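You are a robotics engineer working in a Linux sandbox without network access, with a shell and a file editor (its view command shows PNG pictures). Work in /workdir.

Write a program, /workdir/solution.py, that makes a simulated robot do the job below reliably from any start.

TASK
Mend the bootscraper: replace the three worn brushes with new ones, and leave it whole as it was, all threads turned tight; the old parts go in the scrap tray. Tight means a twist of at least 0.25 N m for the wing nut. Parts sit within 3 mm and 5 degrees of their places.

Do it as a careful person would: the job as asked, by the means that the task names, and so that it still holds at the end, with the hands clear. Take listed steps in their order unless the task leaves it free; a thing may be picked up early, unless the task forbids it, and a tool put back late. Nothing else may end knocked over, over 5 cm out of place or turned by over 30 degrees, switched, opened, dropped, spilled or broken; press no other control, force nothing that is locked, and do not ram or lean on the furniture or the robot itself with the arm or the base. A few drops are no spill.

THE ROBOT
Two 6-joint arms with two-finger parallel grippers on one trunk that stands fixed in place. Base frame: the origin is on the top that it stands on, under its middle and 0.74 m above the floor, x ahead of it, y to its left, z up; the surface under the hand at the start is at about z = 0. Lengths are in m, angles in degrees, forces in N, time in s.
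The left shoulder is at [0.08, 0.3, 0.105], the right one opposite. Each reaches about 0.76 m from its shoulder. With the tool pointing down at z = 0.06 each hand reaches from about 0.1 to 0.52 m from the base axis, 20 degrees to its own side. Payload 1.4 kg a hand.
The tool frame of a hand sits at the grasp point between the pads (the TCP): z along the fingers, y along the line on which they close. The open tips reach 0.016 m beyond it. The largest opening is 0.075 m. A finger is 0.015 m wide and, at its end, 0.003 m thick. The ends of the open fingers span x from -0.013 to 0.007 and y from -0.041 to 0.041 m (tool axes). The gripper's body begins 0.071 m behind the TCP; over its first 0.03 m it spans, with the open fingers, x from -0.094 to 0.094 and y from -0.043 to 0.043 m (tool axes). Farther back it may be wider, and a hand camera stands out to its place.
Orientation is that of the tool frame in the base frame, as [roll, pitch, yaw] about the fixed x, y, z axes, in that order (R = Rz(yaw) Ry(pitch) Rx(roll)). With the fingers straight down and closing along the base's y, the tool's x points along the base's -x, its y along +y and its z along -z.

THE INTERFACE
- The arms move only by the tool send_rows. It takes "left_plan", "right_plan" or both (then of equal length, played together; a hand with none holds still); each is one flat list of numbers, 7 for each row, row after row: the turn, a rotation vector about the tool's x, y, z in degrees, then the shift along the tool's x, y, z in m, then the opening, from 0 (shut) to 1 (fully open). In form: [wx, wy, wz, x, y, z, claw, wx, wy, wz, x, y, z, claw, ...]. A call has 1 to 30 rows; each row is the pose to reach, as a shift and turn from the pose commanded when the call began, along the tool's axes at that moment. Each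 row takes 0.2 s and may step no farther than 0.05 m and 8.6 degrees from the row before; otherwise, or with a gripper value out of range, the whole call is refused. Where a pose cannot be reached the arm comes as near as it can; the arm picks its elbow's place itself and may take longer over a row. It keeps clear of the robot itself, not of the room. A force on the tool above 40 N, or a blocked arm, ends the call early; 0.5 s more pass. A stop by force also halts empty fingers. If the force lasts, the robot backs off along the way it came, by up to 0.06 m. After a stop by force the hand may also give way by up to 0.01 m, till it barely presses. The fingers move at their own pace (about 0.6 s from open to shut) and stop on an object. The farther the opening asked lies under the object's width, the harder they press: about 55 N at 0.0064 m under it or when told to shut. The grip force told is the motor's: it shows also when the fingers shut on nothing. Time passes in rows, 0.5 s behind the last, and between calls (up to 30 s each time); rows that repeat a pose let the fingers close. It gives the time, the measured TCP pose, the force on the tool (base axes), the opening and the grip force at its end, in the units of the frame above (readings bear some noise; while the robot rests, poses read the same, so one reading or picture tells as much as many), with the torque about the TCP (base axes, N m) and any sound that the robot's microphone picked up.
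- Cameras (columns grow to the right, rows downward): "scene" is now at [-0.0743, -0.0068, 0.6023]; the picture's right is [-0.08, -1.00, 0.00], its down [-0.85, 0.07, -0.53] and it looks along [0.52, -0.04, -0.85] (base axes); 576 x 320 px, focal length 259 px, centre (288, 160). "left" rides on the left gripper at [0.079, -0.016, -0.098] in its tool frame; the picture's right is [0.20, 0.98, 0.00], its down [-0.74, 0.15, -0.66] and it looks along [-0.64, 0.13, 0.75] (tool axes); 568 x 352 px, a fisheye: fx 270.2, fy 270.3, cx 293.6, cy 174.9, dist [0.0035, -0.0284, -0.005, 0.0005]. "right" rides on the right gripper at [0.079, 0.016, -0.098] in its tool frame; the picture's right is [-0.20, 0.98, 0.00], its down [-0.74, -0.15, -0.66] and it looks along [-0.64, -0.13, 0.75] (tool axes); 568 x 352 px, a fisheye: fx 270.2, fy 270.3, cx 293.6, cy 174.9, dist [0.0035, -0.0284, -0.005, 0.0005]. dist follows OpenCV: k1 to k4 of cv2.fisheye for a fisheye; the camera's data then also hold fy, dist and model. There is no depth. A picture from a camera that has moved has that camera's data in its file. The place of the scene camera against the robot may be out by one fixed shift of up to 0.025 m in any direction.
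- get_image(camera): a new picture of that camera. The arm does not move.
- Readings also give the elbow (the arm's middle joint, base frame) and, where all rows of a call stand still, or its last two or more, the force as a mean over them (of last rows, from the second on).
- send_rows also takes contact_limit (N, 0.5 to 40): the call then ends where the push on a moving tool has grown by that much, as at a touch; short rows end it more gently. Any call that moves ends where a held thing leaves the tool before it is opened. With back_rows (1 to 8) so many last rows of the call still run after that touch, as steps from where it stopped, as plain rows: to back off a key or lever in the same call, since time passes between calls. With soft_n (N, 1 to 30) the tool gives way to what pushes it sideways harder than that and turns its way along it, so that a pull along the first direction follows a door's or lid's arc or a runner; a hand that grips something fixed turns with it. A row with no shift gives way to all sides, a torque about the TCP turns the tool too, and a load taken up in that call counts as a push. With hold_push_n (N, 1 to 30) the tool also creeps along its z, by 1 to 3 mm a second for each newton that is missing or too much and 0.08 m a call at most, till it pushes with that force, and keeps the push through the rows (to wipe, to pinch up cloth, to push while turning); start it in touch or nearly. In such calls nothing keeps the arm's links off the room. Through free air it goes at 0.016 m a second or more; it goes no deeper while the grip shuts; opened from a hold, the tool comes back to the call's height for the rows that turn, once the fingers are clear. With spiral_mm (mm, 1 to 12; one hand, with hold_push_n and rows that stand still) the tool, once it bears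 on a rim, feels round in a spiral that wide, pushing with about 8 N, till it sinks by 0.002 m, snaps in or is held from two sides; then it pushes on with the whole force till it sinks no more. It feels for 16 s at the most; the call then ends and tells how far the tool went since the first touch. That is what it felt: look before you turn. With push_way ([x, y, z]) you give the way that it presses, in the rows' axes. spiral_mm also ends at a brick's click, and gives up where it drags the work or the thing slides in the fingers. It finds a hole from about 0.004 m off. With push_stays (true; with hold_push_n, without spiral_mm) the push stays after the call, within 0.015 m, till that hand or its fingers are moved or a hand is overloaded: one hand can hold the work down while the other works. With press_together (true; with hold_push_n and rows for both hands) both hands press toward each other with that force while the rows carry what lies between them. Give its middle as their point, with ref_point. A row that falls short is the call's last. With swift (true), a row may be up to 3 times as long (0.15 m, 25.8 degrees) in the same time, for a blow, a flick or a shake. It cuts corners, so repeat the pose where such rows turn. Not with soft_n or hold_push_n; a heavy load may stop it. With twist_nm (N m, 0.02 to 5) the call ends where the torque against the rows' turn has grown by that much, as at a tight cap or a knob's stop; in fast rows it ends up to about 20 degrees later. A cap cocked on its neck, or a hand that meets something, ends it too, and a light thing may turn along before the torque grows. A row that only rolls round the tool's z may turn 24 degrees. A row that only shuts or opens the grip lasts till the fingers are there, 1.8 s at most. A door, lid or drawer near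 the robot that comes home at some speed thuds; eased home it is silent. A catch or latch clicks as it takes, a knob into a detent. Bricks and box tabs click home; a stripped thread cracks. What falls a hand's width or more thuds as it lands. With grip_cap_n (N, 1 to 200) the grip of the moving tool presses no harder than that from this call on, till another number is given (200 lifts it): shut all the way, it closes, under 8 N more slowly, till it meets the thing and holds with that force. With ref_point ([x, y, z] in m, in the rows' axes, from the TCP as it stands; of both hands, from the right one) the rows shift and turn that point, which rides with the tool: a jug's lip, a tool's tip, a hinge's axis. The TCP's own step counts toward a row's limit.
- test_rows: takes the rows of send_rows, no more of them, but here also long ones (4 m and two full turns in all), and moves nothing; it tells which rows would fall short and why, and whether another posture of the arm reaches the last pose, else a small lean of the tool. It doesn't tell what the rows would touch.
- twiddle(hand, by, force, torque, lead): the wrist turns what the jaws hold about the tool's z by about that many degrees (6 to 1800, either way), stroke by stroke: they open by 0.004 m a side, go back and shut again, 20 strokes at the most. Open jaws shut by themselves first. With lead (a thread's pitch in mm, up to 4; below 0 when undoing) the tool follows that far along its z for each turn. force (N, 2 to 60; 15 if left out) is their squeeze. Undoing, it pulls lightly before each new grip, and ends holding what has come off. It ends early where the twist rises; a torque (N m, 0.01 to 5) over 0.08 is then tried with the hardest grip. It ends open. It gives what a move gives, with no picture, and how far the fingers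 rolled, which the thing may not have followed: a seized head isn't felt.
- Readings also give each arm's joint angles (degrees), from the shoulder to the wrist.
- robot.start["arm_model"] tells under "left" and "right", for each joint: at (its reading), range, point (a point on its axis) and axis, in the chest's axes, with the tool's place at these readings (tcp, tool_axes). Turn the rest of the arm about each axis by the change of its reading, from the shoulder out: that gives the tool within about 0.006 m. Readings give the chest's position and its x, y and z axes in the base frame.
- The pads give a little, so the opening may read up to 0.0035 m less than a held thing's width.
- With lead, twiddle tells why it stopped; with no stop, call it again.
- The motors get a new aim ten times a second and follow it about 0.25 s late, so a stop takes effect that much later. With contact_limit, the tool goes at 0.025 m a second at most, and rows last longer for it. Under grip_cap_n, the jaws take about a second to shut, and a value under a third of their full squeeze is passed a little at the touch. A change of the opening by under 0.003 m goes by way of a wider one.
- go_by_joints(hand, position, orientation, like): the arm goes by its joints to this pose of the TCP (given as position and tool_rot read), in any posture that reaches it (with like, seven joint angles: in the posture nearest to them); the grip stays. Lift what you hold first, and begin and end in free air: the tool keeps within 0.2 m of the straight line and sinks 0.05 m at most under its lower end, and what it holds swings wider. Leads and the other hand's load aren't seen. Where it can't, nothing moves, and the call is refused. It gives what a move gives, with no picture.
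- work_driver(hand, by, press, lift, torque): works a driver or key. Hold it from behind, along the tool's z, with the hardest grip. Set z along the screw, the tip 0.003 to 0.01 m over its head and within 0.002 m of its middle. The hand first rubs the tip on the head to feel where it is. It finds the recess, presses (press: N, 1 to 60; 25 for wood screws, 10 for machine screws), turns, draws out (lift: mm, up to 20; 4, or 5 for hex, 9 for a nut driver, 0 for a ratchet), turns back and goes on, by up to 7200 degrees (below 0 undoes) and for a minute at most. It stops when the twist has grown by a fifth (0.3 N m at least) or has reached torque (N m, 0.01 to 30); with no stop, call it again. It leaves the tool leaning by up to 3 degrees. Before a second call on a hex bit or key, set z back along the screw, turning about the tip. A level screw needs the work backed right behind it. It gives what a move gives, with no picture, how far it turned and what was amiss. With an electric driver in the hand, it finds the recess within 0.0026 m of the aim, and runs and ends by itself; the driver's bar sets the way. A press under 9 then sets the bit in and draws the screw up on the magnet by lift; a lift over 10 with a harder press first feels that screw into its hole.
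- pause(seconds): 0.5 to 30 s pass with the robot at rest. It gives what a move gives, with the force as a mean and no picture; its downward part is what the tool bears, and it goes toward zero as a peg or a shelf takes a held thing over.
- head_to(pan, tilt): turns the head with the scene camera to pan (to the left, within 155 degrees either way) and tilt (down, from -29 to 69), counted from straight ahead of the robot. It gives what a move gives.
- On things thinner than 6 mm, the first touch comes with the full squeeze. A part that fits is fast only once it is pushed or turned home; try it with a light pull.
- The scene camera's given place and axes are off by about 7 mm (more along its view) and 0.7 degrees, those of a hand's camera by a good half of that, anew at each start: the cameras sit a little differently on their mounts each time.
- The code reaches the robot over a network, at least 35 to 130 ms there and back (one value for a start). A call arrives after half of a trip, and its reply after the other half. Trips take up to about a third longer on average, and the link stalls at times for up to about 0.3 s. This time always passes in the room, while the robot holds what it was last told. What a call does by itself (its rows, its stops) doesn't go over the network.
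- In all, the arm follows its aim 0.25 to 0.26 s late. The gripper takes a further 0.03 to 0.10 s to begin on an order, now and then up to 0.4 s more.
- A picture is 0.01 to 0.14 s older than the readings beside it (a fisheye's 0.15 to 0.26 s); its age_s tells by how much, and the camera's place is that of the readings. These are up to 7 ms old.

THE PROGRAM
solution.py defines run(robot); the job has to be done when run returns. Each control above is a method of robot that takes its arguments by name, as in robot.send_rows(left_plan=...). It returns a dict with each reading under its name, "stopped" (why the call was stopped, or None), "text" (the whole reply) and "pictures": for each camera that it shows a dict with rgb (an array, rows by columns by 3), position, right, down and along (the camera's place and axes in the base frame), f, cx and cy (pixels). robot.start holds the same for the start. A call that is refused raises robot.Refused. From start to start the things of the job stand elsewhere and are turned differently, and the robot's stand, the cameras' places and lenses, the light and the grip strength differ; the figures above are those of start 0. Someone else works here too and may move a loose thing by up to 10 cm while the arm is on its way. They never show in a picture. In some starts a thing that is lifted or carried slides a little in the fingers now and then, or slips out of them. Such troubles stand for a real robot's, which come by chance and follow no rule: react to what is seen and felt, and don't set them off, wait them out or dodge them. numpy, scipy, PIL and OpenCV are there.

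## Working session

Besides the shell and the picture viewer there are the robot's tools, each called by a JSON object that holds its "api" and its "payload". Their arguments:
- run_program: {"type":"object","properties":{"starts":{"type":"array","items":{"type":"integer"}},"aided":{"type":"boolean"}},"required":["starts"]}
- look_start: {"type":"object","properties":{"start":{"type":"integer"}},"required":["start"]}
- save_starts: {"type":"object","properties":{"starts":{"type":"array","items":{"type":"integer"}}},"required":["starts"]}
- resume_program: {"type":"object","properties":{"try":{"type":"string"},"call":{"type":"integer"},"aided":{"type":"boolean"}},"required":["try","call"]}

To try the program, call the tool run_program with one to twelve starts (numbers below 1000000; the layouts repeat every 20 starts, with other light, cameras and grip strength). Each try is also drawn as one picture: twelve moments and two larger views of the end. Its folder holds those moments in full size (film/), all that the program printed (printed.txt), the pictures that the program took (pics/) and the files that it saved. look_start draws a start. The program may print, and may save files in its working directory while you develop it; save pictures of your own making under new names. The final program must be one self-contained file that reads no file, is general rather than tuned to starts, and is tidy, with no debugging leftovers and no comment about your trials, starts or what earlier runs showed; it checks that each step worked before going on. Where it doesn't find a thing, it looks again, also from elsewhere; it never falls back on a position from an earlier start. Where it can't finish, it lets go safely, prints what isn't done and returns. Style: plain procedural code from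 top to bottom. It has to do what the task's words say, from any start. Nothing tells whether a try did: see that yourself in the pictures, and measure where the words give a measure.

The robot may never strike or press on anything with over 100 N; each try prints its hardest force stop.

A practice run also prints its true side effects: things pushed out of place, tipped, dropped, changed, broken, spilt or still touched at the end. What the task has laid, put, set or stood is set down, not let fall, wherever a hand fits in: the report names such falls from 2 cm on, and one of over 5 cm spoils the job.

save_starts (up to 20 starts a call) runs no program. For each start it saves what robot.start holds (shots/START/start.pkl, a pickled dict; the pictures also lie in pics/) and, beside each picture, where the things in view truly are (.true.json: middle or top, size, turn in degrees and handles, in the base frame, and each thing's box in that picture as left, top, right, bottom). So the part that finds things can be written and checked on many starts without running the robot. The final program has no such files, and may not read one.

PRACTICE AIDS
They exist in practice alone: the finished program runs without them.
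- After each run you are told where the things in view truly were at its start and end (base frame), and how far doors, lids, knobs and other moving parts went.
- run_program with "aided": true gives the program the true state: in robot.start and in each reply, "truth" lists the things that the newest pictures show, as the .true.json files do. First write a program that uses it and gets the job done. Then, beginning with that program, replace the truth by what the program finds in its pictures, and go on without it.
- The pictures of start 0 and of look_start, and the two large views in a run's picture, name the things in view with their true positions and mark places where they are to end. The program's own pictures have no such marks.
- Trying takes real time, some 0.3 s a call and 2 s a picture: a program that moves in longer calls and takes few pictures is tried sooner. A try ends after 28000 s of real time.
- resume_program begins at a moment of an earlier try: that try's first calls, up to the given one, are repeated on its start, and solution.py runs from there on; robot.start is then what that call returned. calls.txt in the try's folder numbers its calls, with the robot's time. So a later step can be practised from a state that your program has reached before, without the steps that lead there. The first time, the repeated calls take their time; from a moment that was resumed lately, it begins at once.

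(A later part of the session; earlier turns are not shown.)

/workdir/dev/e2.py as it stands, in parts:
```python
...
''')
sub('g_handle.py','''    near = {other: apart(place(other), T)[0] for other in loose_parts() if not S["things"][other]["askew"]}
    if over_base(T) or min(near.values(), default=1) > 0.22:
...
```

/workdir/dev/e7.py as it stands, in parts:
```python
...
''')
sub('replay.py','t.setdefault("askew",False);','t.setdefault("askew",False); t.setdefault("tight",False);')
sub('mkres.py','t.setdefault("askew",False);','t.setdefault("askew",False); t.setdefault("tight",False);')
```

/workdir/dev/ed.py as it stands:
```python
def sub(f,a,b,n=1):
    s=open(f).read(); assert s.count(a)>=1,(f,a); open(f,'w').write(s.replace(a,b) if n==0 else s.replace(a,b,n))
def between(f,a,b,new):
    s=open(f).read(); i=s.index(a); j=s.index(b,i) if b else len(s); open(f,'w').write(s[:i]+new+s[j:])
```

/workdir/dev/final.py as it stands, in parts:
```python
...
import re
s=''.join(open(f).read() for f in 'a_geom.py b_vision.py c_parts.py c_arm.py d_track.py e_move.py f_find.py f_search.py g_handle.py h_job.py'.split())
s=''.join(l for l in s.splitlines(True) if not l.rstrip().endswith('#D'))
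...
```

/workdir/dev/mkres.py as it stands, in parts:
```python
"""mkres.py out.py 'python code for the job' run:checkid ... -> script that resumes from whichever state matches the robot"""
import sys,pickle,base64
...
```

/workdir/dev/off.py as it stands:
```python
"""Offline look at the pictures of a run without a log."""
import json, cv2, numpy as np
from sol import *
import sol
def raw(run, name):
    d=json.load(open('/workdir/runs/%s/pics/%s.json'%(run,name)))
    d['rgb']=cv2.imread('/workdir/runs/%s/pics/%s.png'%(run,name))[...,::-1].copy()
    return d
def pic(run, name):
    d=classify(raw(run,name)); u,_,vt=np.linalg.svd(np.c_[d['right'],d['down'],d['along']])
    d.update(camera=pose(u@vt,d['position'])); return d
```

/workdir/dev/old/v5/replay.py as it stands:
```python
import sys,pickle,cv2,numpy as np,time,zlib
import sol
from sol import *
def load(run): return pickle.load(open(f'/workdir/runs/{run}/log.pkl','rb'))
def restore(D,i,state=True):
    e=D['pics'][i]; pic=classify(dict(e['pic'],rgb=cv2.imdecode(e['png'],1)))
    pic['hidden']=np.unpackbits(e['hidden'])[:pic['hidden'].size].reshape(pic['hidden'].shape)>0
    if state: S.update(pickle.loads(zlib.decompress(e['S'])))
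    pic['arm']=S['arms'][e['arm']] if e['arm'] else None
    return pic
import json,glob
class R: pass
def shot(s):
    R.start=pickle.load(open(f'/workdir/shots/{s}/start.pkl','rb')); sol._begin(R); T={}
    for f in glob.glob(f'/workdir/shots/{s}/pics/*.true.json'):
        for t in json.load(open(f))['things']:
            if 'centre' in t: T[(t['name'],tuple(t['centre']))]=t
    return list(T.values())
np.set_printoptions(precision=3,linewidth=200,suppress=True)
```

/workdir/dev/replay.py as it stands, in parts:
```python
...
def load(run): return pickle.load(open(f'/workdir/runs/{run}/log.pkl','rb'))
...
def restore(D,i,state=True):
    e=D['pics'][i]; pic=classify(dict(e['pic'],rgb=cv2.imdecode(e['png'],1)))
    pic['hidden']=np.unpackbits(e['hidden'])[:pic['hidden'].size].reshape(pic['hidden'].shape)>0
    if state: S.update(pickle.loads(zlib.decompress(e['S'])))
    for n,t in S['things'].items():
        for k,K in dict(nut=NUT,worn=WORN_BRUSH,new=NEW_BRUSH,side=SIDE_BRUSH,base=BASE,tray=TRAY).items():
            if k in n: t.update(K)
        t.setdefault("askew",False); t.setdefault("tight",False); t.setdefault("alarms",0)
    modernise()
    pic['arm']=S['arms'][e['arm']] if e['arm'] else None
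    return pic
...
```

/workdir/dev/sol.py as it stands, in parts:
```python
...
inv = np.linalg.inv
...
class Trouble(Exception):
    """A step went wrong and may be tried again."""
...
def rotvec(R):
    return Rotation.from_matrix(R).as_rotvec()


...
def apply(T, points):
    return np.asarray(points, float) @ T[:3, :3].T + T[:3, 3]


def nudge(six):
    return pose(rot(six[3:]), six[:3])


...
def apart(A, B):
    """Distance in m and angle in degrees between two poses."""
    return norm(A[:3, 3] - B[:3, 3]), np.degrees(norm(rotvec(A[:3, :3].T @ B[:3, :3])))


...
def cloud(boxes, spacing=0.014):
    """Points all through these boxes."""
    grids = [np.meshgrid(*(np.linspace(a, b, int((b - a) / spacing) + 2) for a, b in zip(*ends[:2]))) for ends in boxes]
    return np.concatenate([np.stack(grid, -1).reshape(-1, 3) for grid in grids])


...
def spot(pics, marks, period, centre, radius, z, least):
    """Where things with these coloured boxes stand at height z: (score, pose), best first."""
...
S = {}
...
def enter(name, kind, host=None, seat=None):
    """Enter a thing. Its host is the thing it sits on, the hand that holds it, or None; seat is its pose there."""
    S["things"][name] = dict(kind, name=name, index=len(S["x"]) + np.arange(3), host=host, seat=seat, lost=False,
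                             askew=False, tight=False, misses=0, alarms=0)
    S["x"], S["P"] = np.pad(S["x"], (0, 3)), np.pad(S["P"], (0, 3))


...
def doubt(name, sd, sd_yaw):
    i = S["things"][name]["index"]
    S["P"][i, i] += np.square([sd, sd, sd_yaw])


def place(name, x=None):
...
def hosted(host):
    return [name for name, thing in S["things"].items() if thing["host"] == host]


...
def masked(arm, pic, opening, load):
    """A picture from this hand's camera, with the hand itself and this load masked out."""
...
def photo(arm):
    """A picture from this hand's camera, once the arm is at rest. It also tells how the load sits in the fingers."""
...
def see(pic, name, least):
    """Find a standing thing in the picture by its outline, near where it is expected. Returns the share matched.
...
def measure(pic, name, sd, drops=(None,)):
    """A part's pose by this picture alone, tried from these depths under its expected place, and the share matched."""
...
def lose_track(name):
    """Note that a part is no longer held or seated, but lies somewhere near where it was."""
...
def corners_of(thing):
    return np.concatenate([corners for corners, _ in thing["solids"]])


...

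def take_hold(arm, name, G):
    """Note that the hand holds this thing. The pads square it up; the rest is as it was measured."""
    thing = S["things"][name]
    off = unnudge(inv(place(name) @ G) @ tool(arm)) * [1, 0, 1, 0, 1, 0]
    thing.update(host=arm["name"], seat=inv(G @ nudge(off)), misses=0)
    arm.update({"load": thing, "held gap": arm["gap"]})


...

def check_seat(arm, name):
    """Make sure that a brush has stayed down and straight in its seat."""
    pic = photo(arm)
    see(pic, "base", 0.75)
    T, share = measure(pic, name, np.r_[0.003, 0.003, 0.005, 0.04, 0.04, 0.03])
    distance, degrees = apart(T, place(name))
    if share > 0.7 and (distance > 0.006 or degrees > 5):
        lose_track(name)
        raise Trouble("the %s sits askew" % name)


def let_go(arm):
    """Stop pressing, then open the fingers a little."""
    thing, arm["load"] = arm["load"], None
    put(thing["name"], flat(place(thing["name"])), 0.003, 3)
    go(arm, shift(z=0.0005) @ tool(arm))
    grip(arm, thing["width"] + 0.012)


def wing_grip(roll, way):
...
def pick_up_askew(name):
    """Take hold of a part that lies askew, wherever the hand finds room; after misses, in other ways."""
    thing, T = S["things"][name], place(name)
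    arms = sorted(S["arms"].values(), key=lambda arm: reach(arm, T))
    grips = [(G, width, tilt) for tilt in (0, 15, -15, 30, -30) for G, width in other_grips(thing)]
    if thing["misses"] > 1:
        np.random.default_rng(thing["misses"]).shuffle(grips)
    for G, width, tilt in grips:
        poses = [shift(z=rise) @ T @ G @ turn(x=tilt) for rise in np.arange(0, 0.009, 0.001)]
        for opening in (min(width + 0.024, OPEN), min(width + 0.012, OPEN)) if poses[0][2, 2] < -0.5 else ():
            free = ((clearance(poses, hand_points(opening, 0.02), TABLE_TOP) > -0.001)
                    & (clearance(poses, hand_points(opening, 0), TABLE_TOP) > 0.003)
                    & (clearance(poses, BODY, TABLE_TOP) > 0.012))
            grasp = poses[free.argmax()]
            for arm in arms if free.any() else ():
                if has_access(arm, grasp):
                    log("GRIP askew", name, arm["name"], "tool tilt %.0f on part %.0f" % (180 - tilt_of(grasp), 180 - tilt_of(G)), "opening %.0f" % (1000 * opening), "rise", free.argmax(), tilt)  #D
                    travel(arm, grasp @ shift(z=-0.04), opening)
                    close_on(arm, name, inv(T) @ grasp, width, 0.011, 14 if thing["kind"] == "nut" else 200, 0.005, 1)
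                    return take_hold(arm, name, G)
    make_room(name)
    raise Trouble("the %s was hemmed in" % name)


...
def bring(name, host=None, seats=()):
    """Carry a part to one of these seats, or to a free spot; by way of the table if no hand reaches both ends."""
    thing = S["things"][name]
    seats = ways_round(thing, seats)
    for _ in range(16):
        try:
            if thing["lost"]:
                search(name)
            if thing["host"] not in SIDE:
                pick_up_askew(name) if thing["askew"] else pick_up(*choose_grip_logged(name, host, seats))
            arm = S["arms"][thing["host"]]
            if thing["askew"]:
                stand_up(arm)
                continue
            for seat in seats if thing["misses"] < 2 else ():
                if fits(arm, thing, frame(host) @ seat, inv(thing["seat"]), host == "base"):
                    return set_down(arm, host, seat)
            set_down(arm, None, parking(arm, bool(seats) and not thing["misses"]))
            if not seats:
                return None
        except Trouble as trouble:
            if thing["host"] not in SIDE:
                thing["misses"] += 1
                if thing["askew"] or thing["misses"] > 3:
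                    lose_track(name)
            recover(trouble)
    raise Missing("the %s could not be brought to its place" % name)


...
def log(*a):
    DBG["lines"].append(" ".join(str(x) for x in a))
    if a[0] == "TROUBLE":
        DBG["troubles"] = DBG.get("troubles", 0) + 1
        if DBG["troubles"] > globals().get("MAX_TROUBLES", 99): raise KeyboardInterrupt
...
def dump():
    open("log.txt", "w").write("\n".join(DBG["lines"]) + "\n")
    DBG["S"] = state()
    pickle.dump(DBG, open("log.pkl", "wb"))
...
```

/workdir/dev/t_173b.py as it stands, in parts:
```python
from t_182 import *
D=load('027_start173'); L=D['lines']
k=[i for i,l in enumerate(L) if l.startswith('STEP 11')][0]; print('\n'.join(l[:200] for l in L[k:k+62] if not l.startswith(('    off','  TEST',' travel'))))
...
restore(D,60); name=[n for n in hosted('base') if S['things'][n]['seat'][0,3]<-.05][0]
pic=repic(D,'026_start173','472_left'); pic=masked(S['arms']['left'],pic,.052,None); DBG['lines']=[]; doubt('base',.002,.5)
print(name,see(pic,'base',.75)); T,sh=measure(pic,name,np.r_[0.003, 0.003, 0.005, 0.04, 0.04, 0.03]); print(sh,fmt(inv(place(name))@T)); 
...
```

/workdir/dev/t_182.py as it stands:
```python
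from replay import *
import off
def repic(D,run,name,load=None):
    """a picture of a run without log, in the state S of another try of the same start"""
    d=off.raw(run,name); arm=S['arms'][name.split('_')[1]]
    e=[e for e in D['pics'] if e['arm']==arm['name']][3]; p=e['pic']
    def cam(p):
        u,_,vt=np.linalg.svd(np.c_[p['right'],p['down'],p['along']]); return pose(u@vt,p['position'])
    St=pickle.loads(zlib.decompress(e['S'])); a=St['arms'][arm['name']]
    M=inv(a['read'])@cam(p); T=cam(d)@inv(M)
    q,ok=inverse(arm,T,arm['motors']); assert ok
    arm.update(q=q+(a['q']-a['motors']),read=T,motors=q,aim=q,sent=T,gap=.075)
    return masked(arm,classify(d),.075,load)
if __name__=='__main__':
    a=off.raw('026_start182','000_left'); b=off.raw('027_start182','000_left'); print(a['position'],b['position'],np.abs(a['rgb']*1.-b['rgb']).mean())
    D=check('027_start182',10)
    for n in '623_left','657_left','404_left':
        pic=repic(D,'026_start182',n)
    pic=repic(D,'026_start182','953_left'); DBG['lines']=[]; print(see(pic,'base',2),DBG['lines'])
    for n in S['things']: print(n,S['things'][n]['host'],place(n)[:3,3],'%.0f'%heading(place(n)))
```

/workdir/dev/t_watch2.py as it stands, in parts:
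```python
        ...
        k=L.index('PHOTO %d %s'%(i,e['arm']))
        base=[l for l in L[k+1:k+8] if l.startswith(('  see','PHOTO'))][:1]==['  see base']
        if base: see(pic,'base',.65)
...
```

View /workdir/pics/m1.png

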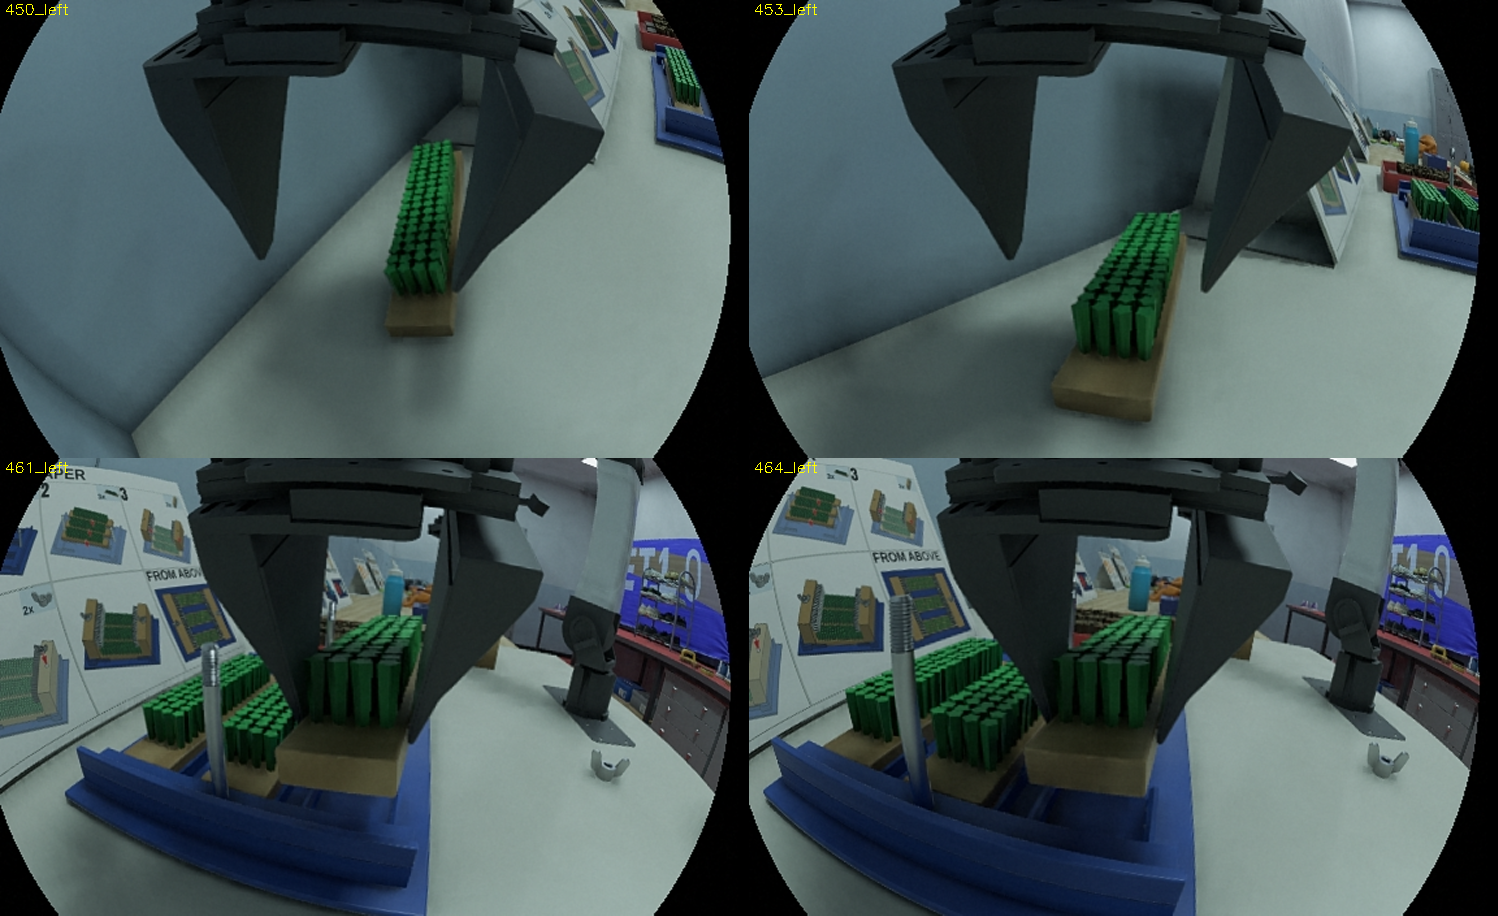

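```bash
cd /workdir/dev; cat > t_seat2.py <<'EOF'
from t_182 import *
import glob,os
def fmt(T): return '%s %s'%((1000*T[:3,3]).round(1),np.degrees(rotvec(T[:3,:3])).round(1))
def one(tag,pic,name):
    see(pic,'base',.75); out=[]
    for sd in np.r_[0.003, 0.003, 0.005, 0.04, 0.04, 0.03],np.r_[0.003, 0.006, 0.005, 0.15, 0.04, 0.03]:
        T,sh=measure(pic,name,sd); C=cloud(S['things'][name]['boxes'][:1],9); rise=(apply(T,C)-apply(place(name),C))[:,2].max()
        out.append((sh,1000*rise,1000*apart(T,place(name))[0],apart(T,place(name))[1]))
    return [tag,name,*out[0],*out[1]]
rows=[]
for f in sorted(glob.glob('/workdir/runs/0[12]*/log.pkl'))[int(sys.argv[1])::2]:
    run=f.split('/')[-2]
    if int(run[:3])<19: continue
    D=load(run); L=D['lines']
    for k,l in enumerate(L):
        if l.startswith('  measure') and "', '" not in l and 'see base' in ' '.join(L[k-3:k]):
            i=[int(m.split()[1]) for m in L[k-6:k] if m.startswith('PHOTO')][-1]; name=l[10:l.index('[')-1]
            rows.append(one(run+' '+L[k+1].split(']',1)[1][:10],restore(D,i),name))
if sys.argv[1]=='0':
    D=load('027_start173'); restore(D,60); name=[n for n in hosted('base') if S['things'][n]['seat'][0,3]<-.05][0]
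    pic=repic(D,'026_start173','472_left'); pic=masked(S['arms']['left'],pic,.052,None); doubt('base',.002,.5); rows.append(one('026_173',pic,name))
pickle.dump(rows,open('/tmp/seat%s.pkl'%sys.argv[1],'wb'))
EOF
(OMP_NUM_THREADS=1 python3 t_seat2.py 0 > /tmp/a.txt 2>&1 & OMP_NUM_THREADS=1 python3 t_seat2.py 1 > /tmp/b.txt 2>&1; wait); tail -3 /tmp/a.txt /tmp/b.txt; python3 - <<'EOF'
import pickle
R=sum([pickle.load(open('/tmp/seat%d.pkl'%k,'rb')) for k in (0,1)],[]); print(len(R))
for key,t in (lambda r:r[2],'share'),(lambda r:-r[3],'rise'),(lambda r:-r[4],'dist'),(lambda r:-r[7],'rise wide'):
    print(t)
    for r in sorted(R,key=key)[:7]: print('  ',r[0],r[1],'tight %.2f rise %.1f d %.1f a %.1f | wide %.2f rise %.1f d %.1f a %.1f'%tuple(r[2:]))
EOF
```

```text
tail: option used in invalid context -- 3
Traceback (most recent call last):
  File "<stdin>", line 2, in <module>
FileNotFoundError: [Errno 2] No such file or directory: '/tmp/seat0.pkl'
```

```bash
cd /workdir/dev; tail -n 4 /tmp/a.txt; sed -i 's/for m in L\[k-6:k\] if m.startswith(.PHOTO.)\]\[-1\]/for m in L[:k] if m.startswith("PHOTO")][-1]/; s/L\[k+1\].split(.\].,1)\[1\]\[:10\]/L[k+1].split("]",1)[-1][:10]/' t_seat2.py
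(OMP_NUM_THREADS=1 python3 t_seat2.py 0 > /tmp/a.txt 2>&1 & OMP_NUM_THREADS=1 python3 t_seat2.py 1 > /tmp/b.txt 2>&1; wait); tail -n 3 /tmp/a.txt; cat > t_seat3.py <<'EOF'
import pickle
R=sum([pickle.load(open('/tmp/seat%d.pkl'%k,'rb')) for k in (0,1)],[]); print(len(R))
for key,t in (lambda r:r[2],'share'),(lambda r:-r[3],'rise'),(lambda r:-r[4],'dist'),(lambda r:-r[7],'rise wide'):
    print(t)
    for r in sorted(R,key=key)[:7]: print('  ',r[0],r[1],'tight %.2f rise %.1f d %.1f a %.1f | wide %.2f rise %.1f d %.1f a %.1f'%tuple(r[2:]))
EOF
python3 t_seat3.py
```

```text
  File "/workdir/dev/t_seat2.py", line 18, in <module>
    rows.append(one(run+' '+L[k+1].split(']',1)[1][:10],restore(D,i),name))
                            ~~~~~~~~~~~~~~~~~~~^^^
IndexError: list index out of range
292
share
   026_173 new brush 1 tight 0.51 rise 3.8 d 4.8 a 1.2 | wide 0.95 rise 11.7 d 13.1 a 8.4
   022_start153  -90.0 13  new brush 2 tight 0.60 rise 1.0 d 1.6 a 2.5 | wide 0.64 rise 2.1 d 2.1 a 3.9
   019_start92 TROUBLE th new brush 1 tight 0.82 rise 0.5 d 7.6 a 3.5 | wide 0.89 rise 1.0 d 3.6 a 1.9
   019_start85  90.0 0 es left side brush tight 0.85 rise 0.9 d 0.8 a 0.3 | wide 0.88 rise 0.5 d 1.0 a 0.7
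   022_start145  -90.0 0 e right side brush tight 0.89 rise 1.5 d 1.2 a 0.6 | wide 0.90 rise 1.6 d 1.4 a 1.2
   021_start134  -90.0 0 e new brush 2 tight 0.89 rise 2.8 d 4.1 a 2.1 | wide 0.90 rise 2.8 d 4.0 a 2.2
   020_start105  -90.0 0 e right side brush tight 0.90 rise 2.8 d 1.9 a 1.6 | wide 0.88 rise 3.4 d 2.5 a 2.2
rise
   020_start113  -91.0 4 e new brush 3 tight 0.90 rise 8.5 d 5.7 a 1.9 | wide 0.62 rise 7.3 d 3.5 a 13.3
   019_start81 TROUBLE th left side brush tight 0.97 rise 7.9 d 7.7 a 0.3 | wide 0.96 rise 8.1 d 7.7 a 1.0
   019_start81 TROUBLE th left side brush tight 0.99 rise 7.0 d 7.0 a 0.2 | wide 0.99 rise 7.1 d 7.0 a 0.5
   026_173 new brush 1 tight 0.51 rise 3.8 d 4.8 a 1.2 | wide 0.95 rise 11.7 d 13.1 a 8.4
   022_start155  -90.0 0 e new brush 2 tight 0.96 rise 3.6 d 3.5 a 0.7 | wide 0.96 rise 3.6 d 3.5 a 0.7
   020_start104  -90.0 0 e right side brush tight 0.95 rise 3.3 d 2.1 a 0.9 | wide 0.95 rise 3.4 d 2.2 a 1.0
   020_start119  90.0 0 es new brush 1 tight 0.95 rise 3.2 d 2.7 a 0.6 | wide 0.95 rise 3.2 d 2.7 a 0.7
dist
   019_start81 TROUBLE th left side brush tight 0.97 rise 7.9 d 7.7 a 0.3 | wide 0.96 rise 8.1 d 7.7 a 1.0
   019_start92 TROUBLE th new brush 1 tight 0.82 rise 0.5 d 7.6 a 3.5 | wide 0.89 rise 1.0 d 3.6 a 1.9
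   019_start81 TROUBLE th left side brush tight 0.99 rise 7.0 d 7.0 a 0.2 | wide 0.99 rise 7.1 d 7.0 a 0.5
   020_start113  -91.0 4 e new brush 3 tight 0.90 rise 8.5 d 5.7 a 1.9 | wide 0.62 rise 7.3 d 3.5 a 13.3
   019_start83  -90.0 0 e new brush 1 tight 0.98 rise 1.3 d 5.6 a 1.2 | wide 0.98 rise 1.4 d 5.5 a 1.3
   020_start108  90.0 0 es new brush 2 tight 0.97 rise 1.5 d 5.5 a 1.5 | wide 0.97 rise 1.6 d 5.4 a 1.6
   022_start153  -90.0 0 e new brush 3 tight 0.96 rise 0.6 d 4.9 a 1.5 | wide 0.96 rise 0.8 d 5.0 a 1.9
rise wide
   026_173 new brush 1 tight 0.51 rise 3.8 d 4.8 a 1.2 | wide 0.95 rise 11.7 d 13.1 a 8.4
   019_start81 TROUBLE th left side brush tight 0.97 rise 7.9 d 7.7 a 0.3 | wide 0.96 rise 8.1 d 7.7 a 1.0
   020_start113  -91.0 4 e new brush 3 tight 0.90 rise 8.5 d 5.7 a 1.9 | wide 0.62 rise 7.3 d 3.5 a 13.3
   019_start81 TROUBLE th left side brush tight 0.99 rise 7.0 d 7.0 a 0.2 | wide 0.99 rise 7.1 d 7.0 a 0.5
   022_start155  -90.0 0 e new brush 2 tight 0.96 rise 3.6 d 3.5 a 0.7 | wide 0.96 rise 3.6 d 3.5 a 0.7
   020_start105  -90.0 0 e right side brush tight 0.90 rise 2.8 d 1.9 a 1.6 | wide 0.88 rise 3.4 d 2.5 a 2.2
   020_start104  -90.0 0 e right side brush tight 0.95 rise 3.3 d 2.1 a 0.9 | wide 0.95 rise 3.4 d 2.2 a 1.0
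```

```bash
cd /workdir/dev; cat > e4.py <<'EOF'
from ed import *
between('g_handle.py','def check_seat','def let_go','''def check_seat(arm, name):
    """Make sure that a brush has stayed down and straight in its seat. A mere doubt counts twice at the most."""
    thing, pic = S["things"][name], photo(arm)
    see(pic, "base", 0.75)
    for sideways, roll in (0.003, 0.04), (0.006, 0.15):
        T, share = measure(pic, name, np.r_[0.003, sideways, 0.005, roll, 0.04, 0.03])
        if share > 0.72:
            distance, degrees = apart(T, place(name))
            if distance < 0.008 and degrees < 5 and apply(T - place(name), corners_of(thing))[:, 2].max() < 0.0055:
                return
            thing["seat"] = inv(place("base")) @ T
            raise Trouble("the %s sits askew" % name)
    thing["alarms"] = (thing["alarms"] + 1) % 3
    if thing["alarms"]:
        lose_track(name)
        raise Trouble("the %s does not show in its seat" % name)


''')
sub('g_handle.py','''def take_hold(arm, name, G):
    """Note that the hand holds this thing. The pads square it up; the rest is as it was measured."""''','''def take_hold(arm, name, G, tilt):
    """Note that the hand holds this thing. The pads square it up, unless tilted; the rest is as it was measured."""''')
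sub('g_handle.py','seat=inv(G @ nudge(off)), misses=0)','seat=inv(G @ nudge(off)), misses=0, crooked=tilt != 0)')
sub('g_handle.py','    take_hold(arm, name, G)\n','    take_hold(arm, name, G, tilt)\n')
sub('g_handle.py','return take_hold(arm, name, G)','return take_hold(arm, name, G, tilt)')
sub('g_handle.py','''    """Carry a part to one of these seats, or to a free spot; by way of the table if no hand reaches both ends."""''',
'''    """Carry a part to one of these seats, or to a free spot.

    It goes by way of the table if no hand reaches both ends, or to be taken anew if it may be crooked in the hand."""''')
sub('g_handle.py','    for _ in range(16):\n','    for attempt in range(16):\n')
sub('g_handle.py','''            for seat in seats if thing["misses"] < 2 else ():
''','''            crooked = thing["crooked"] and host == "base" and attempt < 8
            for seat in seats if thing["misses"] < 2 and not crooked else ():
''')
sub('d_track.py','askew=False, tight=False, misses=0, alarms=0)','askew=False, crooked=False, tight=False, misses=0, alarms=0)')
sub('replay.py',"        t.setdefault(\"askew\",False);","        t.setdefault(\"crooked\",False); t.setdefault(\"askew\",False);")
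sub('mkres.py','t.setdefault("askew",False);','t.setdefault("crooked",False); t.setdefault("askew",False);')
EOF
python3 e4.py; cat a_geom.py b_vision.py c_parts.py c_arm.py d_track.py e_move.py f_find.py f_search.py g_handle.py h_job.py x5.py z_debug.py > sol.py; python3 -c "import sol"
cd ../runs/026_start180; ls pics | grep png | tail -42 | tr '\n' ' '; grep -n "GRIP.*nut\|gauged\|borne\|sunk" ../027_start180/log.txt | tail -14
```

```text
476_right.png 479_right.png 486_right.png 489_right.png 499_right.png 505_right.png 508_right.png 515_right.png 518_right.png 528_right.png 532_right.png 541_right.png 544_right.png 564_right.png 567_right.png 575_right.png 590_right.png 606_right.png 622_right.png 642_right.png 651_right.png 654_right.png 720_right.png 723_right.png 732_right.png 737_right.png 741_right.png 758_right.png 762_right.png 766_right.png 771_right.png 779_right.png 782_right.png 855_right.png 858_right.png 937_right.png 946_right.png 949_right.png 969_right.png 972_right.png 979_right.png 995_right.png 884:  sunk 17.8
890:  sunk 8.8
952:  sunk 15.4
958:  sunk 12.4
976:GRIP right wing nut right [-0.003  0.     0.02 ] lean 10 0
1009:  gauged 0.7
1018:  sunk 0.4
1026:  sunk 0.1
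1034:  sunk 5.2
1037:  borne -0.6
1156:GRIP left wing nut right [-0.004  0.     0.02 ] lean 15 0
1189:  gauged 0.9
1198:  sunk 5.1
1201:  borne -0.4
```

```bash
cd /workdir/dev; ls; cat mocks.sh; cat build.sh; wc -l *.py | tail -40
```

```text
V.npy
a_geom.py
b_vision.py
build.sh
c_arm.py
c_parts.py
calls.py
d_track.py
dims.py
e1.py
e10.py
e11.py
e2.py
e3.py
e4.py
e5.py
e6.py
e7.py
e8.py
e9.py
e_move.py
ed.py
ev.sh
f_find.py
f_search.py
fin.py
final.py
fits.pkl
fits2.pkl
g_handle.py
h_job.py
kin.py
leaflet_view.png
mkres.py
mock.py
mock2.py
mocks.sh
mont.py
off.py
old
ov.py
replay.py
sol.py
t_173.py
t_173b.py
t_182.py
t_182b.py
t_182c.py
t_182d.py
t_ask.py
t_b2.py
t_b3.py
t_ba.py
t_ba_collect.py
t_batch.py
t_cal.py
t_cal2.py
t_cal3.py
t_chk.py
t_close.py
t_collect.py
t_cover.py
t_dbg.py
t_elbow.py
t_ends.py
t_far.py
t_far2.py
t_green.py
t_h2.py
t_hem.py
t_hole.py
t_hunch.py
t_insp.py
t_insp2.py
t_kin.py
t_kin2.py
t_kin_collect.py
t_lag.py
t_load.py
t_loc.py
t_loc2.py
t_loose.py
t_nut.py
t_nutcrop.py
t_nutput.py
t_nutput2.py
t_nutviews.py
t_q.py
t_q1.py
t_rail.py
t_seat2.py
t_seat3.py
t_see.py
t_sideput.py
t_survey.py
t_table.py
t_tint.py
t_tray.py
t_tray2.py
t_tray3.py
t_tuft.py
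t_up.py
t_watch.py
t_watch2.py
t_way.py
t_worn.py
view.py
vis0.py
vis1.py
x1.py
x2.py
x3.py
x4.py
x5.py
x6.py
x7.py
x8.py
x9.py
x_none.py
z_debug.py
#!/bin/bash
# mocks.sh seed "a b c" "d e f"
cd /workdir/dev; (OMP_NUM_THREADS=1 python3 mock.py $1 $2 > /tmp/a.txt 2>&1 &  OMP_NUM_THREADS=1 python3 mock.py $1 $3 > /tmp/b.txt 2>&1; wait); cat /tmp/a.txt /tmp/b.txt
#!/bin/bash
cd /workdir/dev; cat a_geom.py b_vision.py c_parts.py c_arm.py d_track.py e_move.py f_find.py f_search.py g_handle.py h_job.py "$@" z_debug.py > ../solution.py; cp ../solution.py sol.py; python3 -c "import sol"
    33 t_loose.py
    22 t_nut.py
    14 t_nutcrop.py
    13 t_nutput.py
    16 t_nutput2.py
    11 t_nutviews.py
     5 t_q.py
    18 t_q1.py
     9 t_rail.py
    22 t_seat2.py
     5 t_seat3.py
    19 t_see.py
    14 t_sideput.py
    17 t_survey.py
     9 t_table.py
    11 t_tint.py
    22 t_tray.py
    25 t_tray2.py
    21 t_tray3.py
    11 t_tuft.py
    24 t_up.py
    32 t_watch.py
    24 t_watch2.py
     1 t_way.py
    30 t_worn.py
    21 view.py
    46 vis0.py
   139 vis1.py
    25 x1.py
    33 x2.py
    49 x3.py
    37 x4.py
     2 x5.py
    30 x6.py
    24 x7.py
    48 x8.py
    19 x9.py
     1 x_none.py
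    77 z_debug.py
  9499 total
```

```bash
cd /workdir/dev; for f in a_geom b_vision c_parts c_arm d_track e_move f_find f_search g_handle h_job; do diff old/v14/$f.py $f.py > /tmp/d_$f.txt; echo "== $f $(wc -l < /tmp/d_$f.txt)"; cat /tmp/d_$f.txt; done; diff old/v13/fin_run026.py ../solution.py && echo same
```

```text
== a_geom 0
== b_vision 0
== c_parts 0
== c_arm 0
== d_track 4
76c76
<                              askew=False, tight=False, misses=0, alarms=0)
---
>                              askew=False, crooked=False, tight=False, misses=0, alarms=0)
== e_move 0
== f_find 33
65,71c65,76
< def watch_neighbours(pic, name):
<     """Note it if the picture shows that a loose brush near this part has been moved."""
<     for other in loose_parts():
<         thing, was = S["things"][other], place(other)
<         if other != name and thing["sharp"] and not thing["askew"] and apart(was, place(name))[0] < 0.25:
<             before = S["x"].copy(), S["P"].copy()
<             if not respot(pic, other, 0.12) or apart(was, place(other))[0] < 0.02:
---
> def watch_brushes(pic, but=None):
>     """Note it if the picture clearly shows that a loose brush nearby has been moved. Returns whether one has."""
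>     any_moved = False
>     for name in loose_parts():
>         thing, was = S["things"][name], place(name)
>         if name != but and thing["sharp"] and not thing["askew"] and norm((was - eye(pic))[:2, 3]) < 0.38:
>             before, least = (S["x"].copy(), S["P"].copy()), max(see(pic, name, np.inf) + 0.15, 0.75)
>             if (least < 1 and respot(pic, name, 0.12) and apart(was, place(name))[0] > 0.02
>                     and see(pic, name, np.inf) > least):
>                 any_moved = True
>                 log("  MOVED", name, (1000 * was[:2, 3]).round(), (1000 * place(name)[:2, 3]).round()); note_truth(name)  #D
>             else:
73,74c78
<             else:  #D
<                 log("  MOVED", other, (1000 * was[:2, 3]).round(), (1000 * place(other)[:2, 3]).round()); note_truth(other)  #D
---
>     return any_moved
134,136c138,139
<     if "width" in thing:
<         watch_neighbours(pic, name)
<     else:
---
>     watch_brushes(pic, name)
>     if "width" not in thing:
== f_search 16
82,83c82,83
<     Steel shows where it mirrors the sky."""
<     total = 0
---
>     Steel shows where it mirrors the sky. A new brush must show some green, for the side brushes are of wood too."""
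>     shown = 0
92c92,94
<         total += (pic["gains"][colours, v, u] * seen * shows * facing * (pic["distance"] / distance) ** 2).mean(1)
---
>         shown += pic["gains"][colours, v, u] * seen * shows * facing * (pic["distance"] / distance) ** 2
>     total, green = (4 * (shown * counted).mean(1) / len(pics) for counted in (1, colours == GREEN))
>     total = np.minimum(total, 5 * green + 0.25) if GREEN in colours else total
96c98
<     return 4 * total / len(pics) - 20 * np.maximum(sunk - 0.002, 0) - 15 * np.maximum(raised - 0.003, 0)
---
>     return total - 20 * np.maximum(sunk - 0.002, 0) - 15 * np.maximum(raised - 0.003, 0)
== g_handle 102
89,90c89,90
< def take_hold(arm, name, G):
<     """Note that the hand holds this thing. The pads square it up; the rest is as it was measured."""
---
> def take_hold(arm, name, G, tilt):
>     """Note that the hand holds this thing. The pads square it up, unless tilted; the rest is as it was measured."""
93c93
<     thing.update(host=arm["name"], seat=inv(G @ nudge(off)), misses=0)
---
>     thing.update(host=arm["name"], seat=inv(G @ nudge(off)), misses=0, crooked=tilt != 0)
120c120
<     take_hold(arm, name, G)
---
>     take_hold(arm, name, G, tilt)
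255c255
<     above = shift(z=0.045 if host == "tray" else entry + 0.018) @ frame(host) @ seat
---
>     above = shift(z=entry + 0.018 if entry else 0.045) @ frame(host) @ seat
260,261c260,261
<     elif thing["slides"]:
<         photo(arm)
---
>     elif not host and watch_brushes(photo(arm)):
>         raise Trouble("a brush has been moved near the spot for the %s" % thing["name"])
286c286,287
<     if place(thing["name"])[2, 3] > T[2, 3] + (0.022 if not entry else 0.007 if thing["tries"] else 0.005):
---
>     leeway = {"base": 0.007 if thing["tries"] else 0.005, "tray": 0.022, None: 0.012 + 0.005 * thing["misses"]}
>     if place(thing["name"])[2, 3] > T[2, 3] + leeway[host]:
288c289,291
<         go(arm, shift(z=entry + 0.025) @ T @ G, step=0.012)
---
>         if not host:
>             arm["snags"].append(T @ G)
>         go(arm, shift(z=entry + 0.025 if entry else 0.055) @ T @ G, step=0.012)
296a300,301
>     elif not host and thing["sharp"]:
>         check_place(arm, thing["name"])
301,302c306,307
<     """Make sure that a brush has stayed down and straight in its seat."""
<     pic = photo(arm)
---
>     """Make sure that a brush has stayed down and straight in its seat. A mere doubt counts twice at the most."""
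>     thing, pic = S["things"][name], photo(arm)
304,306c309,318
<     T, share = measure(pic, name, np.r_[0.003, 0.003, 0.005, 0.04, 0.04, 0.03])
<     distance, degrees = apart(T, place(name))
<     if share > 0.7 and (distance > 0.006 or degrees > 5):
---
>     for sideways, roll in (0.003, 0.04), (0.006, 0.15):
>         T, share = measure(pic, name, np.r_[0.003, sideways, 0.005, roll, 0.04, 0.03])
>         if share > 0.72:
>             distance, degrees = apart(T, place(name))
>             if distance < 0.008 and degrees < 5 and apply(T - place(name), corners_of(thing))[:, 2].max() < 0.0055:
>                 return
>             thing["seat"] = inv(place("base")) @ T
>             raise Trouble("the %s sits askew" % name)
>     thing["alarms"] = (thing["alarms"] + 1) % 3
>     if thing["alarms"]:
308c320
<         raise Trouble("the %s sits askew" % name)
---
>         raise Trouble("the %s does not show in its seat" % name)
357,361c369,370
<                     return take_hold(arm, name, G)
<     near = {other: apart(place(other), T)[0] for other in loose_parts() if not S["things"][other]["askew"]}
<     if over_base(T) or min(near.values(), default=1) > 0.22:
<         raise Missing("no hand can take hold of the %s where it lies" % name)
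<     bring(min(near, key=near.get))
---
>                     return take_hold(arm, name, G, tilt)
>     make_room(name)
364a374,387
> def make_room(name):
>     """Move the nearest neighbour of a part away from it. One that seems to lie askew is looked at afresh instead."""
>     near = {other: apart(place(other), place(name))[0] for other in loose_parts() if other != name}
>     if over_base(place(name)) or min(near.values(), default=1) > 0.22:
>         raise Missing("no hand can take hold of the %s where it lies" % name)
>     for other in sorted(near, key=near.get):
>         if near[other] > 0.22:
>             break
>         if not S["things"][other]["askew"]:
>             return bring(other)
>         lose_track(other)
>         search(other)
> 
> 
406c429,431
<     """Carry a part to one of these seats, or to a free spot; by way of the table if no hand reaches both ends."""
---
>     """Carry a part to one of these seats, or to a free spot.
> 
>     It goes by way of the table if no hand reaches both ends, or to be taken anew if it may be crooked in the hand."""
409c434
<     for _ in range(16):
---
>     for attempt in range(16):
419c444,445
<             for seat in seats if thing["misses"] < 2 else ():
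---
>             crooked = thing["crooked"] and host == "base" and attempt < 8
>             for seat in seats if thing["misses"] < 2 and not crooked else ():
== h_job 0
same
```

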